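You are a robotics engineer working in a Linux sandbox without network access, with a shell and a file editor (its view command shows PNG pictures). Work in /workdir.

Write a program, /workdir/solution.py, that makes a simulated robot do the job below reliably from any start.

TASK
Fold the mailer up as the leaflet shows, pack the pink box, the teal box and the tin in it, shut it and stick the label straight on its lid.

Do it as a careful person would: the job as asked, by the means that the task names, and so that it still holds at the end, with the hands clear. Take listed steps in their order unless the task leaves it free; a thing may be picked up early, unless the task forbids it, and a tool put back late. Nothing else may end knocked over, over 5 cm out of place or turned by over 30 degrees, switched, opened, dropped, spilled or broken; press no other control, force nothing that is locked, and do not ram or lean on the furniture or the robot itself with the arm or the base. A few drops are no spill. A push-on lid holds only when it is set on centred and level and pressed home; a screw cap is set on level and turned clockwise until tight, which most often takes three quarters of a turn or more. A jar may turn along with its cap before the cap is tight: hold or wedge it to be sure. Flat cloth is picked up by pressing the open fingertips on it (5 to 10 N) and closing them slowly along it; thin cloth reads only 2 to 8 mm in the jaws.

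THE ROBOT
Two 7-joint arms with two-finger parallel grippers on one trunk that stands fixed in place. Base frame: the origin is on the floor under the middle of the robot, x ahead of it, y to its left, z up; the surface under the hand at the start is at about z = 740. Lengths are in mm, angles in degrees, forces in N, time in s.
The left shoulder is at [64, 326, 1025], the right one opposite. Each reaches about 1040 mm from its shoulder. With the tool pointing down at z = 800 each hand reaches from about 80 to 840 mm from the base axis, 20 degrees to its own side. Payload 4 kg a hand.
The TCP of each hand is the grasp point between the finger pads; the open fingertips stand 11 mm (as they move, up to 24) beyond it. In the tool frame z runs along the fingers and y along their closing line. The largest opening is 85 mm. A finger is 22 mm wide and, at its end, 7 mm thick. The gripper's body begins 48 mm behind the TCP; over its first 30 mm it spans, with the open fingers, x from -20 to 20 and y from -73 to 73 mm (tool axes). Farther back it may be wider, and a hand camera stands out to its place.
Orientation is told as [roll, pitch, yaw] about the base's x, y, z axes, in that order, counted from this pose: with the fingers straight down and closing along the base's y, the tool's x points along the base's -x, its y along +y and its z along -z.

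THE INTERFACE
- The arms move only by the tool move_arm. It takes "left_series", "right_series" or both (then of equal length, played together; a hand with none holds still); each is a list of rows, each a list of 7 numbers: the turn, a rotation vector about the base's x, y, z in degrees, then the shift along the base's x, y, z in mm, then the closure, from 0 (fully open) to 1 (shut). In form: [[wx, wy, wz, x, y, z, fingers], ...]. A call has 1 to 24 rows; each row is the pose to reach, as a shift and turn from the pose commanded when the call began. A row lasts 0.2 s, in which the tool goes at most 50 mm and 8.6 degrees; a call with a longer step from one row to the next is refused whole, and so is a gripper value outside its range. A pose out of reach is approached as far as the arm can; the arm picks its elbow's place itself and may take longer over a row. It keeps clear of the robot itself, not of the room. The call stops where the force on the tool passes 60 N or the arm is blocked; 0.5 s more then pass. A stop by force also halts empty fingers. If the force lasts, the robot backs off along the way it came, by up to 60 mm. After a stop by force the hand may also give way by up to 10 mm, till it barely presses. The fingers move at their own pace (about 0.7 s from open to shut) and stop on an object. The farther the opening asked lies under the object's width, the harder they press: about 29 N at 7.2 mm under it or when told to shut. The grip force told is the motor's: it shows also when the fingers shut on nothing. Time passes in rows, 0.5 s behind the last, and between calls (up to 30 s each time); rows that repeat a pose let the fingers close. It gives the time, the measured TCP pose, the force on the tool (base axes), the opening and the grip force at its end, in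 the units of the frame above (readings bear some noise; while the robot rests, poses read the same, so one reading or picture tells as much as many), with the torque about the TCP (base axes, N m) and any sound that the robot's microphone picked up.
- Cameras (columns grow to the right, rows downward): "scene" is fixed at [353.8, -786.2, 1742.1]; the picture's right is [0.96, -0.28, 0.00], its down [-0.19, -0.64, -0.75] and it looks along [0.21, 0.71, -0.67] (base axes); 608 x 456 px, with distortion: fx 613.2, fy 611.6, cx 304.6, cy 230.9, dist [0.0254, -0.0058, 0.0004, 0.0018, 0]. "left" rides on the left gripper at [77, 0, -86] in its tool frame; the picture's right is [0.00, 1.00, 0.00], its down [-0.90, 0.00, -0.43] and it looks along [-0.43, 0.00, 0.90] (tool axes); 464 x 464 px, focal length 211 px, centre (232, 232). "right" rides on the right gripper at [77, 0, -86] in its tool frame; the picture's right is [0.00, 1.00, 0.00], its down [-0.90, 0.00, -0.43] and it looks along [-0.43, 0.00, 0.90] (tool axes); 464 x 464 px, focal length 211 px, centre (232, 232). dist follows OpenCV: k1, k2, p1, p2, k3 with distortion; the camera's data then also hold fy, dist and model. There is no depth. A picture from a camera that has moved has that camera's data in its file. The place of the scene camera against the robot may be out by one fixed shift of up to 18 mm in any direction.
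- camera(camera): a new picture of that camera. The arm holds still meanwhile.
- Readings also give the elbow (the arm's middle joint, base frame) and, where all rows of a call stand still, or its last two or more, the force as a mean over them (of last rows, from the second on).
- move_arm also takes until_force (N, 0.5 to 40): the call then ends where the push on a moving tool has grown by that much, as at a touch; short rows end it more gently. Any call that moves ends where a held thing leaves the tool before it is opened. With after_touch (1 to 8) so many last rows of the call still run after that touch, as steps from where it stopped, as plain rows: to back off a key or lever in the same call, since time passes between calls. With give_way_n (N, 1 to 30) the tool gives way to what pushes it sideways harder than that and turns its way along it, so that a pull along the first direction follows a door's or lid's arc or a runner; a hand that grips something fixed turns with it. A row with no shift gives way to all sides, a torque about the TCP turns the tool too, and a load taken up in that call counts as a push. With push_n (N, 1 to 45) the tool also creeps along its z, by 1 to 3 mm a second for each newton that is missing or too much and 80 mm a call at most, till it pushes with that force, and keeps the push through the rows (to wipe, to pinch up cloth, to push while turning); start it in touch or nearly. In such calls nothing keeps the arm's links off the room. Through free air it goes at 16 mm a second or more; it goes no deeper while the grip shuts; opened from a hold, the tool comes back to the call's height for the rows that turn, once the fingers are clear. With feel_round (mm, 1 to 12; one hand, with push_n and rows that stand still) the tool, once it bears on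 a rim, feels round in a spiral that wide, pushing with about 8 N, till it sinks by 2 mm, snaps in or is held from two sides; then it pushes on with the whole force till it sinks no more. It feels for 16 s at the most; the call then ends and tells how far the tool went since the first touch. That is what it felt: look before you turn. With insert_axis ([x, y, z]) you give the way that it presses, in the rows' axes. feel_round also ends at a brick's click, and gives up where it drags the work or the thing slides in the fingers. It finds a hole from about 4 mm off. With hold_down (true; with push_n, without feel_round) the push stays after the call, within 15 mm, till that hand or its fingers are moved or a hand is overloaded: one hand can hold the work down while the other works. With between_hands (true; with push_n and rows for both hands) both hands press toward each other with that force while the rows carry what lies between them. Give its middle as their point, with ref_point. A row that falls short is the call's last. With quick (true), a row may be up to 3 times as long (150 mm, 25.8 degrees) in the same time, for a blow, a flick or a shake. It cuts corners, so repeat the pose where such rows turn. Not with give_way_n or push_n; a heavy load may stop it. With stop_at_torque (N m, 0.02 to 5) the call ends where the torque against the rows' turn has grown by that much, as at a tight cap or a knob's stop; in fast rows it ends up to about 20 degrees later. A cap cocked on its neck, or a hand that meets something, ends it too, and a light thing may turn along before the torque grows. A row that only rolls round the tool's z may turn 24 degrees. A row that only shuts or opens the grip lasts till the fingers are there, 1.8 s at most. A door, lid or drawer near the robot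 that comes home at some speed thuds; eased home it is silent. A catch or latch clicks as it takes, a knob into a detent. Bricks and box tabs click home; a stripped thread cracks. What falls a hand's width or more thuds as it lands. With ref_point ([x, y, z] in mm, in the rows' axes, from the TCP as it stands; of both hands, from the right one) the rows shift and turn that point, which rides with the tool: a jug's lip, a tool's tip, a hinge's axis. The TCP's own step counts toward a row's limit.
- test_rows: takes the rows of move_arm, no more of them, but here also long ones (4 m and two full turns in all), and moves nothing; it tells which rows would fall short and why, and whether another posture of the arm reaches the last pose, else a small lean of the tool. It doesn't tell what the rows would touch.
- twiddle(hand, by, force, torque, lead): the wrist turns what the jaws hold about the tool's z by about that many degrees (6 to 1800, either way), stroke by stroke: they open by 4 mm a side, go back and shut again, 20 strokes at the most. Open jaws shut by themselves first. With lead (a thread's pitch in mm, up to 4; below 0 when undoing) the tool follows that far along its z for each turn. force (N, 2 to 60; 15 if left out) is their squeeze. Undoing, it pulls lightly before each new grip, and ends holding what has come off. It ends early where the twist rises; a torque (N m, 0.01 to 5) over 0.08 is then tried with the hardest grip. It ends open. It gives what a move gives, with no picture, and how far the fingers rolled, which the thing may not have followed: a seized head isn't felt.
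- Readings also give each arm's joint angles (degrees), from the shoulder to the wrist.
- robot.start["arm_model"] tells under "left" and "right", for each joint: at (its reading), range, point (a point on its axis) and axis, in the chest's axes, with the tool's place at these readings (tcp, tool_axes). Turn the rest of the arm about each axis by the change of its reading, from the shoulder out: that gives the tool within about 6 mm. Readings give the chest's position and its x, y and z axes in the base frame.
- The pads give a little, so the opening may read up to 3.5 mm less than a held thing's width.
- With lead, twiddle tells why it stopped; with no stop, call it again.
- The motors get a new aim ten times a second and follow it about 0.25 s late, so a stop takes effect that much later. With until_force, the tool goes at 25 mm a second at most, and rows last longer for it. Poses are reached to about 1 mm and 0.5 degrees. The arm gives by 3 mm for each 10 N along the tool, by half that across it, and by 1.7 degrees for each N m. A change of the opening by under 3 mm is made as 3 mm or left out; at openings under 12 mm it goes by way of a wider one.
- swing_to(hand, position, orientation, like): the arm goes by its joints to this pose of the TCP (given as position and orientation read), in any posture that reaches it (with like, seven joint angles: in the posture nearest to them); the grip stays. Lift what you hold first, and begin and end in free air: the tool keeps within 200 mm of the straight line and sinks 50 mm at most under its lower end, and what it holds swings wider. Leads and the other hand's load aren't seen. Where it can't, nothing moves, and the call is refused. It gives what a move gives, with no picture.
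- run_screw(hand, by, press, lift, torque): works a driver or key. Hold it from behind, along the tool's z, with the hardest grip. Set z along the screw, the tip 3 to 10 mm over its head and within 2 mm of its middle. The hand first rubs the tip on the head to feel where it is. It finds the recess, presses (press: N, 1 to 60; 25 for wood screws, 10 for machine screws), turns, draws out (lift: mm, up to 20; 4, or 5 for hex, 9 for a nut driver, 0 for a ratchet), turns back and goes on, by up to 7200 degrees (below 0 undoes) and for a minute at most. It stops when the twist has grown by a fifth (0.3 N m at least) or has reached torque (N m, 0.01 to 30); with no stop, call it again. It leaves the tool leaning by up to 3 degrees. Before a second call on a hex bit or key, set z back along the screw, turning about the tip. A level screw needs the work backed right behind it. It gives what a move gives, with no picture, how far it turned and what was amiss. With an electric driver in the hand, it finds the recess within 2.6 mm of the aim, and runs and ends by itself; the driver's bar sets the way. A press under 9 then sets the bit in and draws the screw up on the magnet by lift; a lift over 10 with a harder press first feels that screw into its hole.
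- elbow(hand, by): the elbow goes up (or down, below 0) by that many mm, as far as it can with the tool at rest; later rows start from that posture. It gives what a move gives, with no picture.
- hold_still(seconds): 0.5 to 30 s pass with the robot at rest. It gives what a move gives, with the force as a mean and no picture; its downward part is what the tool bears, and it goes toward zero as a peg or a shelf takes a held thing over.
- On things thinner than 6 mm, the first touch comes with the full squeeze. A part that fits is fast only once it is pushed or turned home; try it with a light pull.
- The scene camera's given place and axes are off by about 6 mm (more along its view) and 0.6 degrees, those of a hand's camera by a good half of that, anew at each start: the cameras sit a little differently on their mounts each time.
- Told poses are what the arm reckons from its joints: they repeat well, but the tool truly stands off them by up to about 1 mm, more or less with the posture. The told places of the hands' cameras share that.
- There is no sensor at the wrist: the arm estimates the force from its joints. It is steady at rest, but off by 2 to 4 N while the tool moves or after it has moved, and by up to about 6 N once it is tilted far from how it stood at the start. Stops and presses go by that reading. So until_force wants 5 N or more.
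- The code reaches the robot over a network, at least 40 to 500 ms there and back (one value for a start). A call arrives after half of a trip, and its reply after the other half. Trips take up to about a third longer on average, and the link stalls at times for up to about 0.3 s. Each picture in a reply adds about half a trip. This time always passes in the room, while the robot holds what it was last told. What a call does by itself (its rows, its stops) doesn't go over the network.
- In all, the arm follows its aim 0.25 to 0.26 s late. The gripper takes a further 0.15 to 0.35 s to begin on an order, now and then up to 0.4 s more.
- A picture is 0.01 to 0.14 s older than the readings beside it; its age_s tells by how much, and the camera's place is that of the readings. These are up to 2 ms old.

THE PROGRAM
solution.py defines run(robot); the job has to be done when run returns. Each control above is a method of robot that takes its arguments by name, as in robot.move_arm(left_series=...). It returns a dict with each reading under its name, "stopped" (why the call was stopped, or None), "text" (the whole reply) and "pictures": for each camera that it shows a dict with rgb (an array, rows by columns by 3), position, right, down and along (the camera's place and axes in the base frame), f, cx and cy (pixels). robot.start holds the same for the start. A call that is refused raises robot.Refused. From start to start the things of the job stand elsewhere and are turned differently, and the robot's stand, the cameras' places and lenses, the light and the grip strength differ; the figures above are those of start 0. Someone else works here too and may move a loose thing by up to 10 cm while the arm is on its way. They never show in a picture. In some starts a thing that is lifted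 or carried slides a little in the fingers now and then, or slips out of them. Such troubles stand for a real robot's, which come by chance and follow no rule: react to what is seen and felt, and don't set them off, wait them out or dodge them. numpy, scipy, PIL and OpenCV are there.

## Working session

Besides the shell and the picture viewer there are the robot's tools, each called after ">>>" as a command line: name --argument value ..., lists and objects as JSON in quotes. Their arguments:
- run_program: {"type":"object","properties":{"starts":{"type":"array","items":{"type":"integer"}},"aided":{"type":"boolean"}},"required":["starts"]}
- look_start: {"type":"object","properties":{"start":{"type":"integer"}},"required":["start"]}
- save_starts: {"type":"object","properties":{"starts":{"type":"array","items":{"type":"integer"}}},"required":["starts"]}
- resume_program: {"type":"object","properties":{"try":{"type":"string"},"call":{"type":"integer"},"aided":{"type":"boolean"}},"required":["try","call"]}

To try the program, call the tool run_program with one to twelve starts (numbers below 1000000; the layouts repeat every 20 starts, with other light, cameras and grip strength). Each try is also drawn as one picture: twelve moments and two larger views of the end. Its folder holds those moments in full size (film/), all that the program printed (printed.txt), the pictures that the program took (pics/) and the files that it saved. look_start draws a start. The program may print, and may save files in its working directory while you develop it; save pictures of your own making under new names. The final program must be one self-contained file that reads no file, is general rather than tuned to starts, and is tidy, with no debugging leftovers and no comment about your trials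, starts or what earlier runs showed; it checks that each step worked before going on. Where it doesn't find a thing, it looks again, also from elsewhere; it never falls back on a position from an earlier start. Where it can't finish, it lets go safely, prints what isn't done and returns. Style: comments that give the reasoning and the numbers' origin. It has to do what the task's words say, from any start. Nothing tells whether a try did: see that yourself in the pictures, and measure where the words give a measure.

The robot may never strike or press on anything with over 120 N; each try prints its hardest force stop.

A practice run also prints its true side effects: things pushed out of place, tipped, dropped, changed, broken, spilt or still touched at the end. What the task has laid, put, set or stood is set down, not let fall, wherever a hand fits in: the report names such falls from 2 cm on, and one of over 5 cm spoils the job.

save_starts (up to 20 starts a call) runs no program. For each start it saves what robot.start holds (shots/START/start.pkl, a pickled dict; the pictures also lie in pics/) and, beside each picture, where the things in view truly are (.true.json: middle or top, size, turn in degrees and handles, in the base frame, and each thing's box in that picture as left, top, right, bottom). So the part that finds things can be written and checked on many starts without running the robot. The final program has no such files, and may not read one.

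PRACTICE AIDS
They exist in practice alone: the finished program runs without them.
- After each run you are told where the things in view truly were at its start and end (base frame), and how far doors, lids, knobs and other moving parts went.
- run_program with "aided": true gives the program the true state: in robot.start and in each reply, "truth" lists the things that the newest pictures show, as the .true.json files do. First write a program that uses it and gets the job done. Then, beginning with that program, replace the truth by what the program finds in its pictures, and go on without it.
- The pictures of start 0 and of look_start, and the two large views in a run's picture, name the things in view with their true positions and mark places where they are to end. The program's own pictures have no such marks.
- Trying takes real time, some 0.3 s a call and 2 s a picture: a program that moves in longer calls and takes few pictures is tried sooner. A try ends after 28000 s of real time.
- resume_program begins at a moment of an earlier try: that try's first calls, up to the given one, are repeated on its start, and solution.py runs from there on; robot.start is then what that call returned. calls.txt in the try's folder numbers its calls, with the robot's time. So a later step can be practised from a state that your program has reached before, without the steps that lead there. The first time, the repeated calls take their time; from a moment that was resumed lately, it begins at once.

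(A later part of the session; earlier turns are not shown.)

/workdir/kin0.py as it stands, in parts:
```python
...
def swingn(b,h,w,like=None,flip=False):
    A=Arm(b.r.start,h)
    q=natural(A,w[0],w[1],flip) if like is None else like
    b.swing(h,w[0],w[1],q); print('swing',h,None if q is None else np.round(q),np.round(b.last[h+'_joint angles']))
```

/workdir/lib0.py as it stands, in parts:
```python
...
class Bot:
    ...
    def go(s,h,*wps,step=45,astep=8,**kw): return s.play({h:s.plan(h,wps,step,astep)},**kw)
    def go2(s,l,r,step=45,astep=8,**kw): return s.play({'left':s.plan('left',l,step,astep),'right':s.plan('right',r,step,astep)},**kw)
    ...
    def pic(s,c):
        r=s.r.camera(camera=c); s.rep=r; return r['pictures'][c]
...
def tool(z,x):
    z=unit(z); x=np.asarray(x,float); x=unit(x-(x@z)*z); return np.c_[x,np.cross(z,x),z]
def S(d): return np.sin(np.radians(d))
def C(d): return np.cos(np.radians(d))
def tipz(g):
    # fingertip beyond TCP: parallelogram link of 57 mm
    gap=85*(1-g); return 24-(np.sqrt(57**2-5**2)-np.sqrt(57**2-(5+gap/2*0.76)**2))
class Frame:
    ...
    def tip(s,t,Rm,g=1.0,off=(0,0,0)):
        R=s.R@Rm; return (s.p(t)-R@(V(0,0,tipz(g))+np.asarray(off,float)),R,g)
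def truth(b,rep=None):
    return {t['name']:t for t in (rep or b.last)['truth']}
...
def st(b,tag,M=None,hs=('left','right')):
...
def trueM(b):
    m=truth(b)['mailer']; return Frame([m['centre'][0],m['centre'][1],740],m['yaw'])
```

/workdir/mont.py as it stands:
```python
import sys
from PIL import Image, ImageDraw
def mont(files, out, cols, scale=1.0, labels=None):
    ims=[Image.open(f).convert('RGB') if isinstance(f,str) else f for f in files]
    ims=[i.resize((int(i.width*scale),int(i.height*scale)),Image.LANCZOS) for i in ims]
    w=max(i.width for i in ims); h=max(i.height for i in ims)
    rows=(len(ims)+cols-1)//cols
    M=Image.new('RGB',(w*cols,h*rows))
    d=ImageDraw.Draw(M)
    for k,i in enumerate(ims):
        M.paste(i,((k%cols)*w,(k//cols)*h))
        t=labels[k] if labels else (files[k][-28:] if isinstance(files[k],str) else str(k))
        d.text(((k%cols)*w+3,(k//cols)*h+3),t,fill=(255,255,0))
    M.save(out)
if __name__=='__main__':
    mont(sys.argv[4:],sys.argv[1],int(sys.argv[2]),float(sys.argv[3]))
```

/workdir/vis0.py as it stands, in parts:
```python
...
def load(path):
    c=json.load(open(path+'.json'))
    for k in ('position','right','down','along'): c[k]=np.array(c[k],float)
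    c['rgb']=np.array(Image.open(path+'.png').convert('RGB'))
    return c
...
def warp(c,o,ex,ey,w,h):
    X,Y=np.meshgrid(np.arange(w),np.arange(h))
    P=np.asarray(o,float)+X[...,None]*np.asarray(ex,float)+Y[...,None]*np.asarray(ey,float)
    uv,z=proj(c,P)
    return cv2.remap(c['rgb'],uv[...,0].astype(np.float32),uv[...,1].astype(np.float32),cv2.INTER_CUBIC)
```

>>> run_program --starts '[18]' --aided true

```text
start 18: the program ran to its end; ended at 23 s after 10 calls; force stops 0; side effects: rp mailer is still touched; picture: runs/008_start18/film.png
truly, at the start (base frame, mm): mailer middle [630.0, -2.0, 741.0], turned -86.0 degrees; pink box middle [584.0, 373.0, 752.0], turned -131.0 degrees; mailer inside top [634.0, -2.0, 743.0], turned -86.0 degrees; teal box middle [775.0, 326.0, 752.0], turned -16.0 degrees; tin middle [676.0, 306.0, 750.0], turned -158.0 degrees; label middle [673.0, -331.0, 816.0], turned -74.0 degrees; mailer right front ear middle [565.0, -118.0, 741.0], turned to -0.0 degrees (shut 90.0, open 0.0); mailer left inner wall middle [618.0, 170.0, 741.0], turned to 0.0 degrees (shut 90.0, open 0.0); mailer left front ear middle [550.0, 103.0, 741.0], turned to -0.0 degrees (shut 90.0, open 0.0); mailer left wall top middle [620.0, 143.0, 741.0], turned to 0.0 degrees (shut 90.0, open 0.0); mailer front wall middle [556.0, -7.0, 741.0], turned to 0.0 degrees (shut 90.0, open 0.0); mailer left outer wall middle [622.0, 115.0, 741.0], turned to -0.0 degrees (shut 90.0, open 0.0); mailer right outer wall middle [638.0, -120.0, 741.0], turned to -0.0 degrees (shut 90.0, open 0.0); mailer right wall top middle [640.0, -148.0, 741.0], turned to 0.0 degrees (shut 90.0, open 0.0); mailer right inner wall middle [642.0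, -175.0, 741.0], turned to 0.0 degrees (shut 90.0, open 0.0); mailer left back ear middle [695.0, 114.0, 741.0], turned to 0.0 degrees (shut 90.0, open 0.0)
truly, at the end (base frame, mm): mailer middle [631.0, -2.0, 741.0], turned -86.0 degrees; pink box middle [584.0, 373.0, 752.0], turned -131.0 degrees; mailer inside top [635.0, -2.0, 743.0], turned -86.0 degrees; teal box middle [775.0, 326.0, 752.0], turned -16.0 degrees; tin middle [676.0, 306.0, 750.0], turned -158.0 degrees; label middle [673.0, -331.0, 816.0], turned -74.0 degrees; mailer left outer wall middle [622.0, 115.0, 741.0], turned to 0.0 degrees (shut 90.0, open 0.0); mailer front wall middle [558.0, -8.0, 742.0], turned to 1.2 degrees (shut 90.0, open 0.0); mailer right front ear middle [567.0, -119.0, 742.0], turned to 0.0 degrees (shut 90.0, open 0.0); mailer left wall top middle [620.0, 143.0, 742.0], turned to -0.0 degrees (shut 90.0, open 0.0); mailer left back ear middle [695.0, 114.0, 741.0], turned to 0.0 degrees (shut 90.0, open 0.0); mailer left front ear middle [550.0, 103.0, 742.0], turned to 0.0 degrees (shut 90.0, open 0.0); mailer back wall middle [705.0, 3.0, 741.0], turned to 0.0 degrees (shut 90.0, open 0.0); mailer left inner wall middle [618.0, 170.0, 742.0], turned to -0.0 degrees (shut 90.0, open 0.0); mailer right outer wall middle [640.0, -120.0, 742.0], turned to 0.0 degrees (shut 90.0, open 0.0); mailer right wall top middle [642.0, -148.0, 742.0], turned to -0.0 degrees (shut 90.0, open 0.0)
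truly, parts that move: mailer right front ear turns from 90 (shut) to 0 (open) degrees: -0 at the start, -0 to -0 on the way, 0 at the end; mailer left inner wall turns from 90 (shut) to 0 (open) degrees: 0 at the start, 0 to 0 on the way, -0 at the end; mailer left front ear turns from 90 (shut) to 0 (open) degrees: -0 at the start, -0 to -0 on the way, 0 at the end; mailer left wall top turns from 90 (shut) to 0 (open) degrees: 0 at the start, 0 to 0 on the way, -0 at the end; mailer front wall turns from 90 (shut) to 0 (open) degrees: 0 at the start, 0 to 1.2 on the way, 1.2 at the end; mailer left outer wall turns from 90 (shut) to 0 (open) degrees: -0 at the start, -0 to -0 on the way, 0 at the end; mailer right outer wall turns from 90 (shut) to 0 (open) degrees: -0 at the start, -0 to -0 on the way, 0 at the end; mailer right wall top turns from 90 (shut) to 0 (open) degrees: 0 at the start, 0 to 0 on the way, -0 at the end
swing left [   0.   41.  -23.   66.  -15.   65. -105.] [  -0.   41.  -23.   66.  -15.   65. -105.]
a t 14.5 left p[625.9  54.7 772.4] o[  0.1 -30.1 -85.8] F[ 3. -1.  0.] gap 72.4 j[ -1.  58. -24.  79. -14.  37. -94.] | right p[516.4 -64.5 775.6] o[-0.1 -0.1  3.8] F[-0.1 -0.3  0.3] gap 0.0 j[ 14.  51. -27.  88.  29.  48. 131.]
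hold t16 M[630, -2, 741],-86,0  |l [-49.5   0.8   9.3] F[-1.  1. 10.] |r [  54.6 -118.3   12.1] F[ 0. -0.  1.]
up t17 M[630, -2, 741],-86,0  |l [-49.6   0.7   9.3] F[-1.  1. 10.] |r [  54.5 -118.4    1. ] F[-0.  0.  2.]
push t18 M[631, -2, 741],-86,0  |l [-49.5   1.1   9.3] F[-1.  2. 10.] |r [  55.1 -108.8    0.7] F[ 0. -4.  1.]
arc6 t20 M[631, -2, 741],-86,0 FW=1 |r [  55.1 -106.9    6. ] F[ 0. -1. -1.]
arc12 t21 M[631, -2, 741],-86,0 FW=1 |r [  55.4 -106.8   10.7] F[ 0.  0. -2.]
arc20 t22 M[631, -2, 741],-86,0 FW=1 |r [  54.8 -104.6   17.6] F[-0. -1. -1.]
arc30 t23 M[631, -2, 741],-86,0 FW=1 |r [  55.1 -101.4   25. ] F[ 0. -1. -0.]
```

```bash
cd /workdir; cat > exp/e5.py <<'E'
def run(robot):
    b=Bot(robot); M=trueM(b)
    RL=tool([S(30),0,-C(30)],[-1,0,0]); RR=tool([0,0,-1],[0,-1,0])
    swingn(b,'left',M.tip((-60,0,250),RL,0))
    b.go2([M.tip((-50,0,100),RL,0.15),M.tip((-50,0,20),RL,0.15)],[M.tip((55,-118,100),RR),M.tip((55,-118,12),RR)])
    b.go('left',M.tip((-50,0,-3),RL,0.15),step=5); st(b,'hold',M)
    X=60
    def trial(name,RR,off,pen,g=1.0):
        M=trueM(b)
        b.go('right',M.tip((X,-108-off,30),RR,g),M.tip((X,-104-off,8),RR,g))
        b.go('right',M.tip((X,-104-off,0.3),RR,g),M.tip((X,-98.5+pen-off,0.3),RR,g),step=3); st(b,name+' push',M,['right'])
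        L=49-pen
        for a in (2,4,8,14,22,30):
            b.go('right',M.tip((X,-49.5-off-L*C(a),0.3+L*S(a)),RR,g),step=2); st(b,' arc%d'%a,M,['right'])
            if a>=8 and truth(b)['mailer front wall']['now']<a/3: return False
        return True
    ok=trial('A',RR,11,4)
    if not ok:
        RR2=tool([0,0,-1],[1,0,0])
        b.go('right',M.tip((X,-118,60),RR))
        b.go('right',M.tip((X,-118,60),tool([0,0,-1],[-1,0,0])))
        RR2=tool([0,0,-1],[-1,0,0])
        X=75
        ok=trial('B',RR2,7,5)
        M=trueM(b)
        b.go('right',M.tip((X,-118,30),RR2))
        b.go('right',M.tip((X,-118,30),RR))
    b.pic('scene')
    if not ok: return
    M=trueM(b)
    def back(a):
        y=-49.5-11-1.5-(25/np.tan(np.radians(a)) if a>90 else 49*C(a))
        b.go('right',M.tip((X,y,26),RR),step=10); st(b,'push%d'%a,M,['right'])
        b.go('right',M.tip((X,-115,26),RR),step=20); st(b,'  rel',M,[])
    for a in (50,70,90,105,120): back(a)
    b.last=robot.hold_still(seconds=10); st(b,'wait',M,[])
    back(120); back(135)
    b.pic('scene')
E
cat lib0.py kin0.py exp/e5.py > solution.py
```

```text
(no output)
```

>>> run_program --starts '[18]' --aided true

```text
start 18: the program ran to its end; ended at 37 s after 18 calls; force stops 0; side effects: rp mailer is still touched; picture: runs/009_start18/film.png
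truly, at the start (base frame, mm): mailer middle [630.0, -2.0, 741.0], turned -86.0 degrees; pink box middle [584.0, 373.0, 752.0], turned -131.0 degrees; mailer inside top [634.0, -2.0, 743.0], turned -86.0 degrees; teal box middle [775.0, 326.0, 752.0], turned -16.0 degrees; tin middle [676.0, 306.0, 750.0], turned -158.0 degrees; label middle [673.0, -331.0, 816.0], turned -74.0 degrees; mailer right front ear middle [565.0, -118.0, 741.0], turned to -0.0 degrees (shut 90.0, open 0.0); mailer left inner wall middle [618.0, 170.0, 741.0], turned to 0.0 degrees (shut 90.0, open 0.0); mailer left front ear middle [550.0, 103.0, 741.0], turned to -0.0 degrees (shut 90.0, open 0.0); mailer left wall top middle [620.0, 143.0, 741.0], turned to 0.0 degrees (shut 90.0, open 0.0); mailer front wall middle [556.0, -7.0, 741.0], turned to 0.0 degrees (shut 90.0, open 0.0); mailer left outer wall middle [622.0, 115.0, 741.0], turned to -0.0 degrees (shut 90.0, open 0.0); mailer right outer wall middle [638.0, -120.0, 741.0], turned to -0.0 degrees (shut 90.0, open 0.0); mailer right wall top middle [640.0, -148.0, 741.0], turned to 0.0 degrees (shut 90.0, open 0.0); mailer right inner wall middle [642.0, -175.0, 741.0], turned to 0.0 degrees (shut 90.0, open 0.0); mailer left back ear middle [695.0, 114.0, 741.0], turned to 0.0 degrees (shut 90.0, open 0.0)
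truly, at the end (base frame, mm): mailer middle [632.0, -2.0, 741.0], turned -85.0 degrees; pink box middle [584.0, 373.0, 752.0], turned -131.0 degrees; mailer inside top [636.0, -2.0, 743.0], turned -85.0 degrees; teal box middle [775.0, 326.0, 752.0], turned -16.0 degrees; tin middle [676.0, 306.0, 750.0], turned -158.0 degrees; label middle [673.0, -331.0, 816.0], turned -74.0 degrees; mailer left outer wall middle [622.0, 115.0, 741.0], turned to 0.0 degrees (shut 90.0, open 0.0); mailer right front ear middle [569.0, -119.0, 742.0], turned to 0.0 degrees (shut 90.0, open 0.0); mailer left wall top middle [620.0, 143.0, 742.0], turned to -0.0 degrees (shut 90.0, open 0.0); mailer left back ear middle [695.0, 114.0, 742.0], turned to 0.0 degrees (shut 90.0, open 0.0); mailer left front ear middle [550.0, 102.0, 741.0], turned to 0.0 degrees (shut 90.0, open 0.0); mailer back wall middle [706.0, 4.0, 741.0], turned to 0.0 degrees (shut 90.0, open 0.0); mailer front wall middle [558.0, -8.0, 741.0], turned to 0.0 degrees (shut 90.0, open 0.0); mailer left inner wall middle [617.0, 170.0, 742.0], turned to -0.0 degrees (shut 90.0, open 0.0); mailer right outer wall middle [642.0, -120.0, 742.0], turned to 0.0 degrees (shut 90.0, open 0.0); mailer right wall top middle [644.0, -148.0, 742.0], turned to -0.0 degrees (shut 90.0, open 0.0)
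truly, parts that move: mailer right front ear turns from 90 (shut) to 0 (open) degrees: -0 at the start, -0 to -0 on the way, 0 at the end; mailer left inner wall turns from 90 (shut) to 0 (open) degrees: 0 at the start, 0 to 0 on the way, -0 at the end; mailer left front ear turns from 90 (shut) to 0 (open) degrees: -0 at the start, -0 to -0 on the way, 0 at the end; mailer left wall top turns from 90 (shut) to 0 (open) degrees: 0 at the start, 0 to 0 on the way, -0 at the end; mailer front wall turns from 90 (shut) to 0 (open) degrees: 0 at the start, 0 to 2 on the way, 0 at the end; mailer left outer wall turns from 90 (shut) to 0 (open) degrees: -0 at the start, -0 to -0 on the way, 0 at the end; mailer right outer wall turns from 90 (shut) to 0 (open) degrees: -0 at the start, -0 to -0 on the way, 0 at the end; mailer right wall top turns from 90 (shut) to 0 (open) degrees: 0 at the start, 0 to 0 on the way, -0 at the end
swing left [   0.   41.  -23.   66.  -15.   65. -105.] [  -0.   41.  -23.   66.  -15.   65. -105.]
hold t17 M[630, -2, 741],-86,0  |l [-49.6   1.6   9. ] F[-1.  1. 15.] |r [  54.5 -118.9   12.4] F[-1.  0.  1.]
A push t20 M[631, -2, 741],-86,0  |r [  60.5 -107.7    0.7] F[ 1. -4. -0.]
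 arc2 t21 M[631, -2, 741],-86,0  |r [  60.5 -107.5    0.9] F[ 2. -4. -1.]
 arc4 t22 M[631, -2, 741],-85,0 FW=2 |r [  60.6 -107.7    2.8] F[ 1. -4. -1.]
 arc8 t23 M[631, -2, 741],-85,0 FW=1 |r [  60.  -105.3    6.9] F[ 0. -0. -0.]
B push t30 M[632, -2, 741],-85,0  |r [  74.5 -101.     2.7] F[-1. -2.  3.]
 arc2 t31 M[632, -2, 741],-85,0  |r [  74.5 -101.     2.8] F[-0. -1.  2.]
 arc4 t32 M[632, -2, 741],-85,0  |r [  74.4 -100.9    4. ] F[ 0. -1. -0.]
 arc8 t33 M[632, -2, 741],-85,0  |r [  74.7 -100.4    7. ] F[ 0. -1. -1.]
```

```bash
cd /workdir; cat > exp/e6.py <<'E'
def run(robot):
    b=Bot(robot); M=trueM(b)
    RL=tool([S(35),0,-C(35)],[-1,0,0]); RR=tool([0,0,-1],[0,-1,0])
    swingn(b,'left',M.tip((-60,0,250),RL,0))
    b.go2([M.tip((-50,0,100),RL,0.15),M.tip((-50,0,20),RL,0.15)],[M.tip((55,-118,100),RR,0.5),M.tip((55,-118,100),tool([0,0,-1],[-1,0,0]),0.5),M.tip((65,-118,100),tool([0,0,-1],[0,1,0]),0.5),M.tip((65,-118,100),tool([0,0,-1],[1,0,0]),0.5)])
    b.go('left',M.tip((-50,0,-12),RL,0.15),step=5); st(b,'hold',M)
    X=55
    def trial(name,tilt,pen,g=0.5):
        M=trueM(b)
        RR=tool([0,S(tilt),-C(tilt)],[1,0,0])
        sg=np.sign(-RR[1,1]); off=(0,sg*85*(1-g)/2,0)   # inner face tip edge of the near finger
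        z0=7*S(tilt)
        T=lambda y,z: M.tip((X,y,z),RR,g,off)
        b.go('right',T(-106,30),T(-104,8))
        b.go('right',T(-104,z0-1),T(-98.5+pen,z0-1),step=3); st(b,name+' push',M,['right'])
        L=49-pen
        for a in (2,4,6,9,14,22,30):
            b.go('right',T(-49.5-L*C(a),z0-1+L*S(a)),step=2); st(b,' arc%d'%a,M,['right'])
            if a>=9 and truth(b)['mailer front wall']['now']<a/3: return False
        return True
    ok=trial('C',7,4)
    if not ok: ok=trial('D',7,8)
    b.pic('scene'); b.pic('right')
    if not ok: return
    M=trueM(b)
    b.go('right',M.tip((X,-130,70),tool([0,0,-1],[1,0,0]),0.5))
    RR=tool([0,0,-1],[0,1,0])
    b.go('right',M.tip((X,-130,70),RR),M.tip((X,-115,4),RR))
    def back(a):
        y=-49.5-11-1.5-(25/np.tan(np.radians(a)) if a>90 else 49*C(a))
        b.go('right',M.tip((X,y,10),RR),step=10) if a==50 else b.go('right',M.tip((X,y,26),RR),step=10)
        st(b,'push%d'%a,M,['right'])
        b.go('right',M.tip((X,-115,20),RR),step=20); st(b,'  rel',M,[])
    for a in (50,70,90,105,120): back(a)
    b.last=robot.hold_still(seconds=10); st(b,'wait',M,[])
    back(120); back(135)
    b.pic('scene')
E
cat lib0.py kin0.py exp/e6.py > solution.py
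```

```text
(no output)
```

>>> run_program --starts '[18]' --aided true

```text
start 18: the program ran to its end; ended at 40 s after 18 calls; force stops 0; side effects: rp mailer is still touched; rp mailer front is still touched; picture: runs/010_start18/film.png
truly, at the start (base frame, mm): mailer middle [630.0, -2.0, 741.0], turned -86.0 degrees; pink box middle [584.0, 373.0, 752.0], turned -131.0 degrees; mailer inside top [634.0, -2.0, 743.0], turned -86.0 degrees; teal box middle [775.0, 326.0, 752.0], turned -16.0 degrees; tin middle [676.0, 306.0, 750.0], turned -158.0 degrees; label middle [673.0, -331.0, 816.0], turned -74.0 degrees; mailer right front ear middle [565.0, -118.0, 741.0], turned to -0.0 degrees (shut 90.0, open 0.0); mailer left inner wall middle [618.0, 170.0, 741.0], turned to 0.0 degrees (shut 90.0, open 0.0); mailer left front ear middle [550.0, 103.0, 741.0], turned to -0.0 degrees (shut 90.0, open 0.0); mailer left wall top middle [620.0, 143.0, 741.0], turned to 0.0 degrees (shut 90.0, open 0.0); mailer front wall middle [556.0, -7.0, 741.0], turned to 0.0 degrees (shut 90.0, open 0.0); mailer left outer wall middle [622.0, 115.0, 741.0], turned to -0.0 degrees (shut 90.0, open 0.0); mailer right outer wall middle [638.0, -120.0, 741.0], turned to -0.0 degrees (shut 90.0, open 0.0); mailer right wall top middle [640.0, -148.0, 741.0], turned to 0.0 degrees (shut 90.0, open 0.0); mailer right inner wall middle [642.0, -175.0, 741.0], turned to 0.0 degrees (shut 90.0, open 0.0); mailer left back ear middle [695.0, 114.0, 741.0], turned to 0.0 degrees (shut 90.0, open 0.0)
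truly, at the end (base frame, mm): mailer middle [633.0, -2.0, 741.0], turned -85.0 degrees; pink box middle [584.0, 373.0, 752.0], turned -131.0 degrees; mailer inside top [637.0, -2.0, 743.0], turned -85.0 degrees; teal box middle [775.0, 326.0, 752.0], turned -16.0 degrees; tin middle [676.0, 306.0, 750.0], turned -158.0 degrees; label middle [673.0, -331.0, 816.0], turned -74.0 degrees; mailer front wall middle [560.0, -9.0, 742.0], turned to 2.4 degrees (shut 90.0, open 0.0); mailer right front ear middle [571.0, -120.0, 742.0], turned to 0.0 degrees (shut 90.0, open 0.0); mailer left outer wall middle [623.0, 115.0, 742.0], turned to 0.1 degrees (shut 90.0, open 0.0); mailer left wall top middle [620.0, 143.0, 742.0], turned to -0.0 degrees (shut 90.0, open 0.0); mailer left back ear middle [695.0, 115.0, 741.0], turned to 0.0 degrees (shut 90.0, open 0.0); mailer left front ear middle [551.0, 102.0, 742.0], turned to 0.1 degrees (shut 90.0, open 0.0); mailer back wall middle [707.0, 4.0, 742.0], turned to 0.0 degrees (shut 90.0, open 0.0); mailer right outer wall middle [644.0, -120.0, 742.0], turned to 0.0 degrees (shut 90.0, open 0.0); mailer left inner wall middle [618.0, 170.0, 742.0], turned to -0.0 degrees (shut 90.0, open 0.0); mailer right wall top middle [646.0, -148.0, 742.0], turned to -0.0 degrees (shut 90.0, open 0.0)
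truly, parts that move: mailer right front ear turns from 90 (shut) to 0 (open) degrees: -0 at the start, -0 to -0 on the way, 0 at the end; mailer left inner wall turns from 90 (shut) to 0 (open) degrees: 0 at the start, 0 to 0 on the way, -0 at the end; mailer left front ear turns from 90 (shut) to 0 (open) degrees: -0 at the start, -0 to 0.1 on the way, 0.1 at the end; mailer left wall top turns from 90 (shut) to 0 (open) degrees: 0 at the start, 0 to 0 on the way, -0 at the end; mailer front wall turns from 90 (shut) to 0 (open) degrees: 0 at the start, 0 to 2.4 on the way, 2.4 at the end; mailer left outer wall turns from 90 (shut) to 0 (open) degrees: -0 at the start, -0 to 0.1 on the way, 0.1 at the end; mailer right outer wall turns from 90 (shut) to 0 (open) degrees: -0 at the start, -0 to -0 on the way, 0 at the end; mailer right wall top turns from 90 (shut) to 0 (open) degrees: 0 at the start, 0 to 0 on the way, -0 at the end
swing left [  -4.   41.  -26.   70.  -19.   62. -101.] [  -4.   41.  -26.   70.  -19.   61. -100.]
hold t24 M[630, -2, 741],-86,0  |l [-49.9   1.4   9.3] F[-1. -3. 30.] |r [  64.8 -118.8  100.6] F[ 1. -0. -0.]
C push t28 M[630, -2, 741],-86,0  |r [ 54.5 -76.4   5.3] F[ 1. -5.  4.]
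 arc2 t29 M[630, -2, 741],-86,0  |r [ 54.7 -76.2   5.3] F[ 1. -5.  3.]
 arc4 t30 M[631, -3, 741],-86,0  |r [ 55.  -76.1   5.6] F[ 0. -3. -0.]
 arc6 t30 M[631, -3, 741],-86,0 FW=2 |r [ 55.2 -75.6   6.6] F[-0. -3. -1.]
 arc9 t32 M[631, -3, 741],-86,0 FW=1 |r [ 54.4 -74.    8.7] F[1. 0. 1.]
D push t36 M[632, -3, 741],-85,0 FW=1 |r [ 54.3 -74.4   4.9] F[  1. -10.   5.]
 arc2 t37 M[632, -3, 741],-85,0 FW=1 |r [ 54.4 -74.2   4.9] F[ 1. -9.  4.]
 arc4 t38 M[632, -3, 741],-85,0 FW=1 |r [ 54.5 -74.1   4.9] F[ 1. -9.  3.]
 arc6 t39 M[633, -3, 741],-85,0 FW=1 |r [ 55.  -73.6   5. ] F[ 1. -7. -1.]
 arc9 t40 M[633, -2, 741],-85,0 FW=2 |r [ 55.3 -73.4   6.1] F[ 1. -7. -1.]
```

```bash
cd /workdir; python3 - <<'E'
s=open('lib0.py').read()
s=s.replace("gap=85*(1-g); return 24-(np.sqrt(57**2-5**2)-np.sqrt(57**2-(5+gap/2*0.76)**2))","gap=85*(1-g); return np.sqrt(57.15**2-(gap/2-5.5)**2)-32.7")
open('lib0.py','w').write(s)
s=open('exp/e6.py').read()
s=s.replace("M.tip((-50,0,100),RL,0.15),M.tip((-50,0,20),RL,0.15)","M.tip((-50,0,100),RL,0.15)")
s=s.replace("b.go('left',M.tip((-50,0,-12),RL,0.15),step=5)","b.go('left',M.tip((20,5,20),RL,0.15)); b.go('left',M.tip((20,5,-10),RL,0.15),step=5)")
s=s.replace("X=55","X=35").replace("(2,4,6,9,14,22,30)","(3,6,9,12,16,22,30)").replace("if a>=9 and","if a>=16 and").replace("trial('C',7,4)","trial('C',7,7)").replace("trial('D',7,8)","trial('D',7,12)")
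s=s.replace("    M=trueM(b)\n    b.go('right',M.tip((X,-130,70),tool(","    M=trueM(b); X=70\n    b.go('right',M.tip((X,-130,20),tool([0,0,-1],[1,0,0]),0.5),M.tip((X,-130,70),tool(")
s=s.replace("    RR=tool([0,0,-1],[0,1,0])\n","    RR=tool([0,0,-1],[0,1,0]); b.go('left',M.tip((20,5,20),RL,0.15),M.tip((-50,0,20),RL,0.15),M.tip((-50,0,0),RL,0.15))\n")
s=s.replace("b.go('right',M.tip((X,-130,70),RR),M.tip((X,-115,4),RR))","RR=tool([0,0,-1],[0,-1,0]); b.go('right',M.tip((X,-130,70),tool([0,0,-1],[0,1,0])),M.tip((X,-130,70),tool([0,0,-1],[-1,0,0])),M.tip((X,-130,70),RR),M.tip((X,-115,2),RR)); st(b,'x',M)")
s=s.replace("M.tip((X,y,10),RR)","M.tip((X,-85,2),RR),M.tip((X,y,26),RR)")
open('exp/e6.py','w').write(s)
E
cat lib0.py kin0.py exp/e6.py > solution.py
```

```text
(no output)
```

>>> run_program --starts '[18]' --aided true

```text
start 18: the program ran to its end; ended at 46 s after 24 calls; force stops 0; side effects: rp mailer is still touched; picture: runs/011_start18/film.png
truly, at the start (base frame, mm): mailer middle [630.0, -2.0, 741.0], turned -86.0 degrees; pink box middle [584.0, 373.0, 752.0], turned -131.0 degrees; mailer inside top [634.0, -2.0, 743.0], turned -86.0 degrees; teal box middle [775.0, 326.0, 752.0], turned -16.0 degrees; tin middle [676.0, 306.0, 750.0], turned -158.0 degrees; label middle [673.0, -331.0, 816.0], turned -74.0 degrees; mailer right front ear middle [565.0, -118.0, 741.0], turned to -0.0 degrees (shut 90.0, open 0.0); mailer left inner wall middle [618.0, 170.0, 741.0], turned to 0.0 degrees (shut 90.0, open 0.0); mailer left front ear middle [550.0, 103.0, 741.0], turned to -0.0 degrees (shut 90.0, open 0.0); mailer left wall top middle [620.0, 143.0, 741.0], turned to 0.0 degrees (shut 90.0, open 0.0); mailer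 front wall middle [556.0, -7.0, 741.0], turned to 0.0 degrees (shut 90.0, open 0.0); mailer left outer wall middle [622.0, 115.0, 741.0], turned to -0.0 degrees (shut 90.0, open 0.0); mailer right outer wall middle [638.0, -120.0, 741.0], turned to -0.0 degrees (shut 90.0, open 0.0); mailer right wall top middle [640.0, -148.0, 741.0], turned to 0.0 degrees (shut 90.0, open 0.0); mailer right inner wall middle [642.0, -175.0, 741.0], turned to 0.0 degrees (shut 90.0, open 0.0); mailer left back ear middle [695.0, 114.0, 741.0], turned to 0.0 degrees (shut 90.0, open 0.0)
truly, at the end (base frame, mm): mailer middle [638.0, -2.0, 741.0], turned -85.0 degrees; pink box middle [584.0, 373.0, 752.0], turned -131.0 degrees; mailer inside top [642.0, -2.0, 743.0], turned -85.0 degrees; teal box middle [775.0, 326.0, 752.0], turned -16.0 degrees; tin middle [676.0, 306.0, 750.0], turned -158.0 degrees; label middle [673.0, -331.0, 816.0], turned -74.0 degrees; mailer front wall middle [564.0, -8.0, 741.0], turned to 0.0 degrees (shut 90.0, open 0.0); mailer back wall middle [712.0, 4.0, 742.0], turned to 0.2 degrees (shut 90.0, open 0.0); mailer right front ear middle [574.0, -119.0, 742.0], turned to 0.3 degrees (shut 90.0, open 0.0); mailer right outer wall middle [647.0, -120.0, 742.0], turned to 0.7 degrees (shut 90.0, open 0.0); mailer right back ear middle [719.0, -107.0, 742.0], turned to 0.4 degrees (shut 90.0, open 0.0); mailer left outer wall middle [628.0, 115.0, 742.0], turned to 0.1 degrees (shut 90.0, open 0.0); mailer right wall top middle [650.0, -148.0, 742.0], turned to -0.0 degrees (shut 90.0, open 0.0); mailer left back ear middle [701.0, 114.0, 742.0], turned to 0.0 degrees (shut 90.0, open 0.0); mailer lid middle [784.0, 9.0, 742.0], turned to -0.1 degrees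 (shut 90.0, open 0.0); mailer left front ear middle [556.0, 102.0, 742.0], turned to 0.1 degrees (shut 90.0, open 0.0)
truly, parts that move: mailer right front ear turns from 90 (shut) to 0 (open) degrees: -0 at the start, -0 to 0.3 on the way, 0.3 at the end; mailer left inner wall turns from 90 (shut) to 0 (open) degrees: 0 at the start, 0 to 0 on the way, 0 at the end; mailer left front ear turns from 90 (shut) to 0 (open) degrees: -0 at the start, -0 to 0.1 on the way, 0.1 at the end; mailer left wall top turns from 90 (shut) to 0 (open) degrees: 0 at the start, 0 to 0 on the way, 0 at the end; mailer front wall turns from 90 (shut) to 0 (open) degrees: 0 at the start, 0 to 11.6 on the way, 0 at the end; mailer left outer wall turns from 90 (shut) to 0 (open) degrees: -0 at the start, -0 to 0.1 on the way, 0.1 at the end; mailer right outer wall turns from 90 (shut) to 0 (open) degrees: -0 at the start, -0 to 0.7 on the way, 0.7 at the end; mailer right wall top turns from 90 (shut) to 0 (open) degrees: 0 at the start, 0 to 0 on the way, -0 at the end
swing left [  -4.   41.  -26.   70.  -19.   62. -101.] [  -4.   41.  -25.   69.  -19.   62. -100.]
hold t25 M[630, -2, 741],-86,0  |l [20.9  6.3  8.8] F[-4. -2. 25.] |r [  64.7 -119.   100.4] F[-0. -0.  0.]
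C push t29 M[631, -3, 741],-86,0  |r [ 35.6 -74.6   3. ] F[ 0. -6.  3.]
 arc3 t30 M[631, -3, 741],-86,0  |r [ 35.7 -74.5   3. ] F[ 1. -6.  0.]
 arc6 t31 M[631, -3, 741],-86,0 FW=2 |r [ 35.6 -74.4   4.7] F[ 2. -6. -1.]
 arc9 t32 M[632, -3, 741],-86,0 FW=4 |r [ 35.5 -74.2   6.4] F[ 2. -5. -2.]
 arc12 t33 M[632, -3, 741],-86,0 FW=7 |r [ 35.5 -73.9   8.6] F[ 1. -5. -3.]
 arc16 t34 M[632, -3, 741],-86,0 FW=9 |r [ 35.9 -73.   10.8] F[ 2. -6. -3.]
 arc22 t35 M[632, -3, 741],-86,0  |r [ 35.  -68.4  18.3] F[ 0.  0. -0.]
D push t39 M[636, -2, 741],-85,0 rOW=1 |r [ 35.1 -71.1   2.6] F[ 1. -9.  4.]
 arc3 t40 M[636, -2, 741],-85,0 rOW=1 |r [ 35.  -70.6   2.8] F[ 1. -9.  2.]
 arc6 t41 M[636, -2, 741],-85,0 FW=2 rOW=1 |r [ 35.  -70.7   4.5] F[ 1. -7. -0.]
 arc9 t42 M[637, -2, 741],-85,0 FW=3 rOW=1 |r [ 35.1 -70.5   5.7] F[ 0. -8. -1.]
 arc12 t42 M[637, -2, 741],-85,0 FW=5 rOW=1 |r [ 35.1 -70.1   6.9] F[ 0. -8. -1.]
 arc16 t44 M[637, -2, 741],-85,0 FW=8 rOW=1 |r [ 35.1 -69.8   9.8] F[ 2. -7. -1.]
 arc22 t45 M[637, -2, 741],-85,0 FW=12 rOW=1 |r [ 35.1 -68.6  12.5] F[ 0. -8. -3.]
 arc30 t46 M[638, -2, 741],-85,0 rOW=1 |r [ 34.9 -60.3  21. ] F[0. 1. 0.]
```

```bash
cd /workdir; python3 - <<'E'
from vis0 import *
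from mont import mont
ims=[]
for s in range(20):
    out=None
    k=0.3
    for cam in ('scene',):
        c=load(f'shots/{s}/pics/000_{cam}')
        out=warp(c,[1100,650,740],[0,-1/k,0],[-1/k,0,0],int(1300*k),int(850*k))
    for x in range(300,1101,100):
        cv2.line(out,(0,int((1100-x)*k)),(390,int((1100-x)*k)),(255,255,255) if x==500 else (90,90,255),1)
    cv2.line(out,(195,0),(195,300),(90,90,255),1)
    ims.append(Image.fromarray(out))
    # table edge from right hand camera
    res=[]
    for cam,y in (('right',None),('left',None)):
        c=load(f'shots/{s}/pics/000_{cam}')
        y=c['position'][1]
        w=warp(c,[250,y-150,740],[0,1,0],[1,0,0],300,300).astype(float)
        L=np.median(w[...,0]+w[...,1],axis=1); 
        res.append(250+int(np.argmax(L>L[:30].mean()+60)))
    print(s,res,end='; ')
mont(ims,'v/a.png',4)
E
```

```text
0 [447, 445]; 1 [305, 295]; 2 [401, 398]; 3 [496, 300]; 4 [397, 377]; 5 [398, 394]; 6 [449, 449]; 7 [324, 447]; 8 [276, 342]; 9 [278, 291]; 10 [320, 496]; 11 [321, 401]; 12 [280, 393]; 13 [445, 291]; 14 [308, 499]; 15 [328, 305]; 16 [447, 300]; 17 [290, 312]; 18 [493, 499]; 19 [296, 500]; 
```

View /workdir/v/a.png

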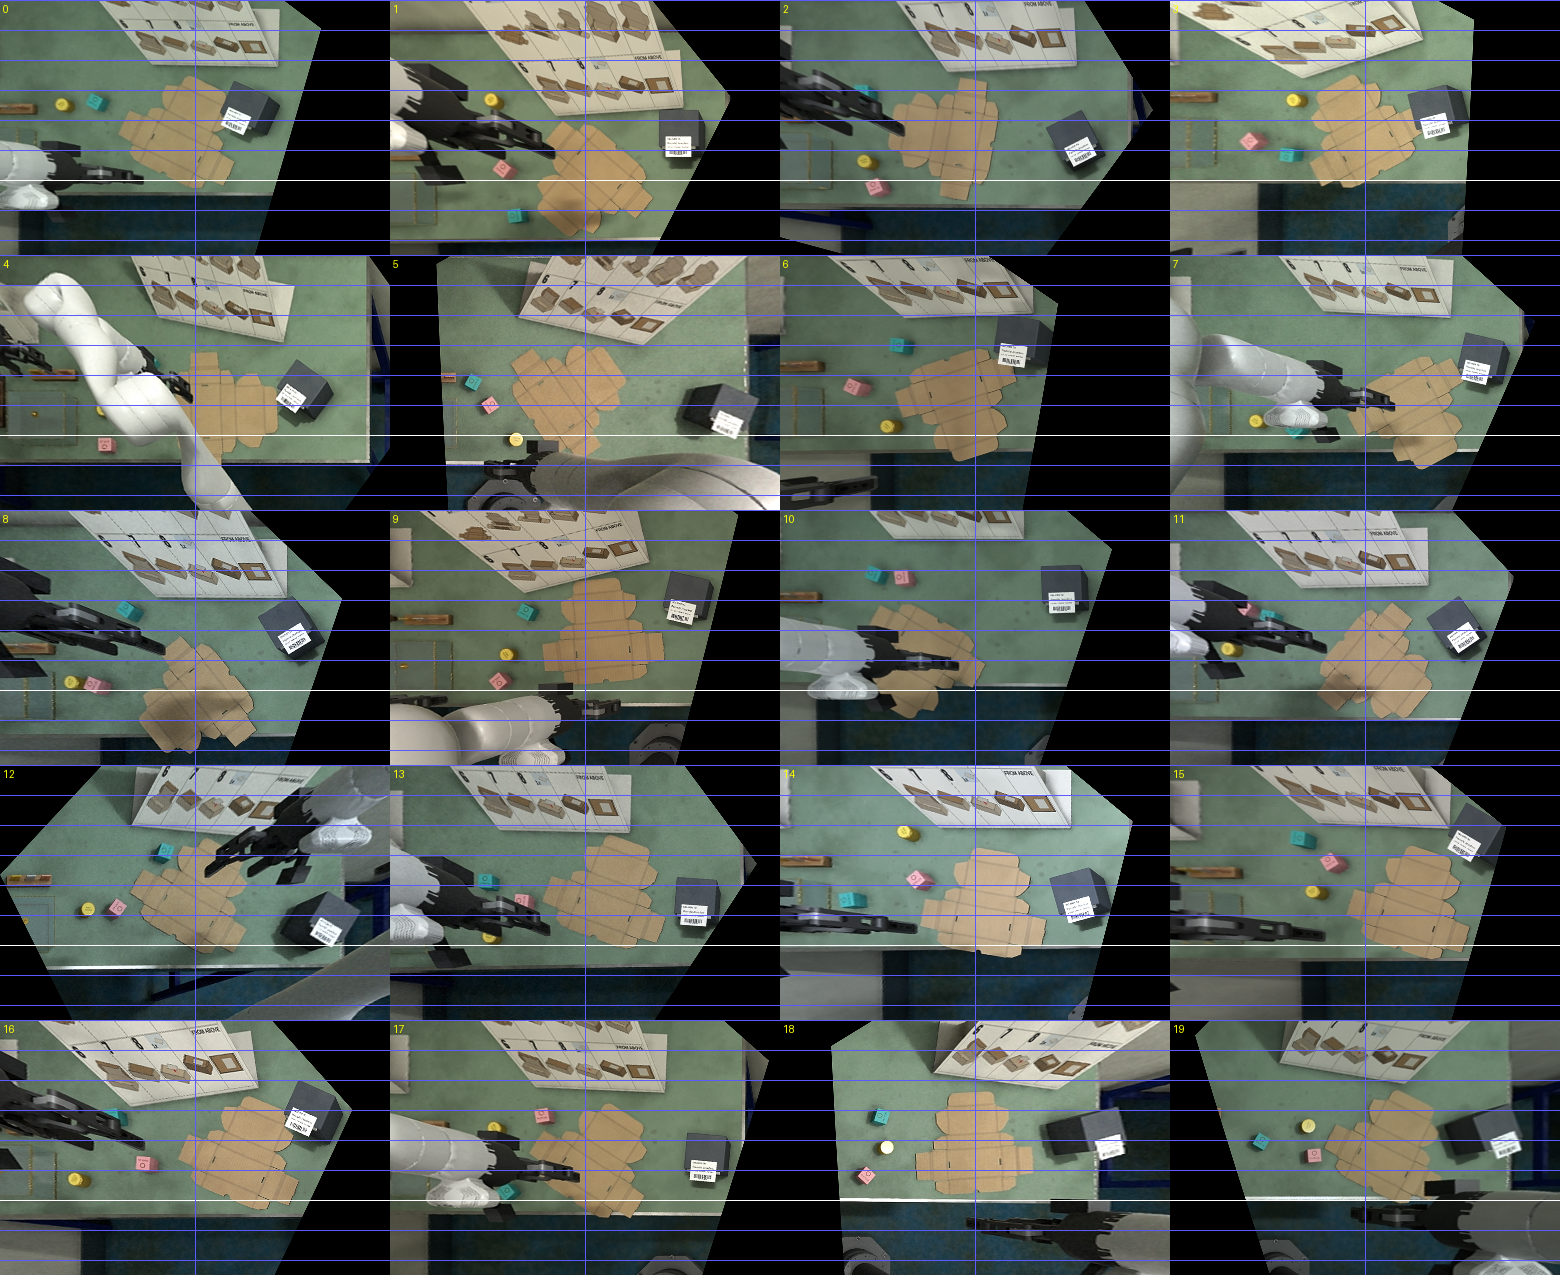

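```bash
cd /workdir; cat > exp/e7.py <<'E'
def run(robot):
    b=Bot(robot); M=trueM(b)
    RL=tool([0,0,-1],[0,-1,0]); RR=tool([0,0,-1],[0,-1,0])
    swingn(b,'left',M.tip((0,0,250),RL,0))
    b.go2([M.tip((0,0,20),RL,0.0)],[M.tip((200,-200,200),RR)])
    b.go('left',M.tip((0,0,-1),RL,0.0),step=5); st(b,'hold',M)
    b.go('left',M.tip((0,-40,-1),RL,0.0),step=10); st(b,'drag',M)
    b.go('left',M.tip((0,-40,-6),RL,0.0),step=10); st(b,'drag',M)
    b.go('left',M.tip((0,-80,-6),RL,0.0),step=10); st(b,'drag',M)
    b.go('left',M.tip((0,-80,20),RL,0.0),step=10); st(b,'up',M)
    b.pic('left')
E
cat lib0.py kin0.py exp/e7.py > solution.py
```

```text
(no output)
```

>>> run_program --starts '[18]' --aided true

```text
start 18: the program ran to its end; ended at 16 s after 8 calls; force stops 0; side effects: none; picture: runs/012_start18/film.png
truly, at the start (base frame, mm): mailer middle [630.0, -2.0, 741.0], turned -86.0 degrees; pink box middle [584.0, 373.0, 752.0], turned -131.0 degrees; mailer inside top [634.0, -2.0, 743.0], turned -86.0 degrees; teal box middle [775.0, 326.0, 752.0], turned -16.0 degrees; tin middle [676.0, 306.0, 750.0], turned -158.0 degrees; label middle [673.0, -331.0, 816.0], turned -74.0 degrees; mailer right front ear middle [565.0, -118.0, 741.0], turned to -0.0 degrees (shut 90.0, open 0.0); mailer left inner wall middle [618.0, 170.0, 741.0], turned to 0.0 degrees (shut 90.0, open 0.0); mailer left front ear middle [550.0, 103.0, 741.0], turned to -0.0 degrees (shut 90.0, open 0.0); mailer left wall top middle [620.0, 143.0, 741.0], turned to 0.0 degrees (shut 90.0, open 0.0); mailer front wall middle [556.0, -7.0, 741.0], turned to 0.0 degrees (shut 90.0, open 0.0); mailer left outer wall middle [622.0, 115.0, 741.0], turned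 to -0.0 degrees (shut 90.0, open 0.0); mailer right outer wall middle [638.0, -120.0, 741.0], turned to -0.0 degrees (shut 90.0, open 0.0); mailer right wall top middle [640.0, -148.0, 741.0], turned to 0.0 degrees (shut 90.0, open 0.0); mailer right inner wall middle [642.0, -175.0, 741.0], turned to 0.0 degrees (shut 90.0, open 0.0); mailer left back ear middle [695.0, 114.0, 741.0], turned to 0.0 degrees (shut 90.0, open 0.0)
truly, at the end (base frame, mm): mailer middle [571.0, -8.0, 742.0], turned -85.0 degrees; pink box middle [584.0, 373.0, 752.0], turned -131.0 degrees; mailer inside top [575.0, -8.0, 743.0], turned -85.0 degrees; teal box middle [775.0, 326.0, 752.0], turned -16.0 degrees; tin middle [676.0, 306.0, 750.0], turned -158.0 degrees; label middle [673.0, -331.0, 816.0], turned -74.0 degrees; mailer front wall middle [498.0, -14.0, 742.0], turned to 0.3 degrees (shut 90.0, open 0.0); mailer back wall middle [645.0, -2.0, 741.0], turned to 0.0 degrees (shut 90.0, open 0.0); mailer left outer wall middle [562.0, 109.0, 742.0], turned to 0.3 degrees (shut 90.0, open 0.0); mailer left front ear middle [490.0, 96.0, 742.0], turned to 0.4 degrees (shut 90.0, open 0.0); mailer right outer wall middle [581.0, -126.0, 742.0], turned to 0.3 degrees (shut 90.0, open 0.0); mailer right front ear middle [508.0, -125.0, 742.0], turned to 0.4 degrees (shut 90.0, open 0.0); mailer left back ear middle [635.0, 108.0, 742.0], turned to 0.5 degrees (shut 90.0, open 0.0); mailer left wall top middle [559.0, 137.0, 742.0], turned to -0.0 degrees (shut 90.0, open 0.0); mailer right back ear middle [653.0, -113.0, 742.0], turned to 0.3 degrees (shut 90.0, open 0.0); mailer right wall top middle [583.0, -154.0, 742.0], turned to -0.0 degrees (shut 90.0, open 0.0)
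truly, parts that move: mailer right front ear turns from 90 (shut) to 0 (open) degrees: -0 at the start, -0 to 0.4 on the way, 0.4 at the end; mailer left inner wall turns from 90 (shut) to 0 (open) degrees: 0 at the start, 0 to 0 on the way, 0 at the end; mailer left front ear turns from 90 (shut) to 0 (open) degrees: -0 at the start, -0 to 0.4 on the way, 0.4 at the end; mailer left wall top turns from 90 (shut) to 0 (open) degrees: 0 at the start, 0 to 0 on the way, -0 at the end; mailer front wall turns from 90 (shut) to 0 (open) degrees: 0 at the start, 0 to 0.3 on the way, 0.3 at the end; mailer left outer wall turns from 90 (shut) to 0 (open) degrees: -0 at the start, -0 to 0.3 on the way, 0.3 at the end; mailer right outer wall turns from 90 (shut) to 0 (open) degrees: -0 at the start, -0 to 0.4 on the way, 0.3 at the end; mailer right wall top turns from 90 (shut) to 0 (open) degrees: 0 at the start, 0 to 0 on the way, -0 at the end
swing left [ 28.  57. -13.  24.  11. 100. 143.] [ 28.  56. -14.  25.  12.  99. 143.]
hold t10 M[630, -2, 741],-86,0  |l [0.4 0.2 3.1] F[-1. -0.  6.] |r [ 200.2 -200.3  200.6] F[-1.  0.  1.]
drag t12 M[606, -5, 741],-85,0  |l [  0.2 -37.6   3.1] F[1. 3. 6.] |r [ 200.2 -200.2  200.5] F[-1.  0.  1.]
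drag t12 M[606, -5, 741],-85,0  |l [  0.7 -37.7   2.9] F[-1.  0. 12.] |r [ 200.2 -200.4  200.6] F[-1.  0.  1.]
drag t14 M[574, -8, 741],-85,0 lBE=0 |l [  1.1 -75.1   2.8] F[ 1.  6. 10.] |r [ 200.2 -200.2  200.5] F[-1.  0.  0.]
up t15 M[571, -8, 742],-85,0 lBE=0 |l [  0.3 -80.   20.6] F[ 1.  1. -1.] |r [ 200.2 -200.1  200.5] F[-1.  0.  0.]
```

```bash
cd /workdir; cat > exp/e8.py <<'E'
def run(robot):
    b=Bot(robot); M=trueM(b)
    RL=tool([0,0,-1],[0,-1,0])
    b.go('left',M.tip((0,0,20),RL,0.0))
    b.go('left',M.tip((0,0,-6),RL,0.0),M.tip((0,-35,-6),RL,0.0),M.tip((0,-35,20),RL,0.0),step=5); st(b,'drag',M)
    M=trueM(b)
    RL=tool([S(35),0,-C(35)],[0,-1,0])
    RR=tool([0,S(50),-C(50)],[0,-1,0])
    X=50
    b.go2([M.tip((-40,10,30),RL,1)],[M.tip((X,-140,100),RR),M.tip((X,-130,-22),RR)])
    b.go('left',M.tip((-40,10,-10),RL,1),step=5); st(b,'hold',M)
    b.go('right',M.tip((X,-85,-22),RR),step=10); st(b,'under',M,['right'])
    for z in (-10,0,10,20):
        b.go('right',M.tip((X,-80+max(z,0)*0.5,z),RR),step=4); st(b,'up%d'%z,M,['right'])
    b.pic('scene')
    RV=tool([0,S(20),-C(20)],[0,-1,0])
    b.go('right',M.tip((X,-75,20),RV),step=4); st(b,'vert',M,['right'])
    for y in (-70,-62,-56,-50,-45,-40,-35):
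        b.go('right',M.tip((X,y,20),RV),step=5); st(b,'push%d'%y,M,['right'])
        b.go('right',M.tip((X,-100,14),RV),step=10); st(b,'  rel',M,[])
    b.last=robot.hold_still(seconds=10); st(b,'wait',M,[])
    b.pic('scene')
E
cat lib0.py kin0.py exp/e8.py > solution.py
```

```text
(no output)
```

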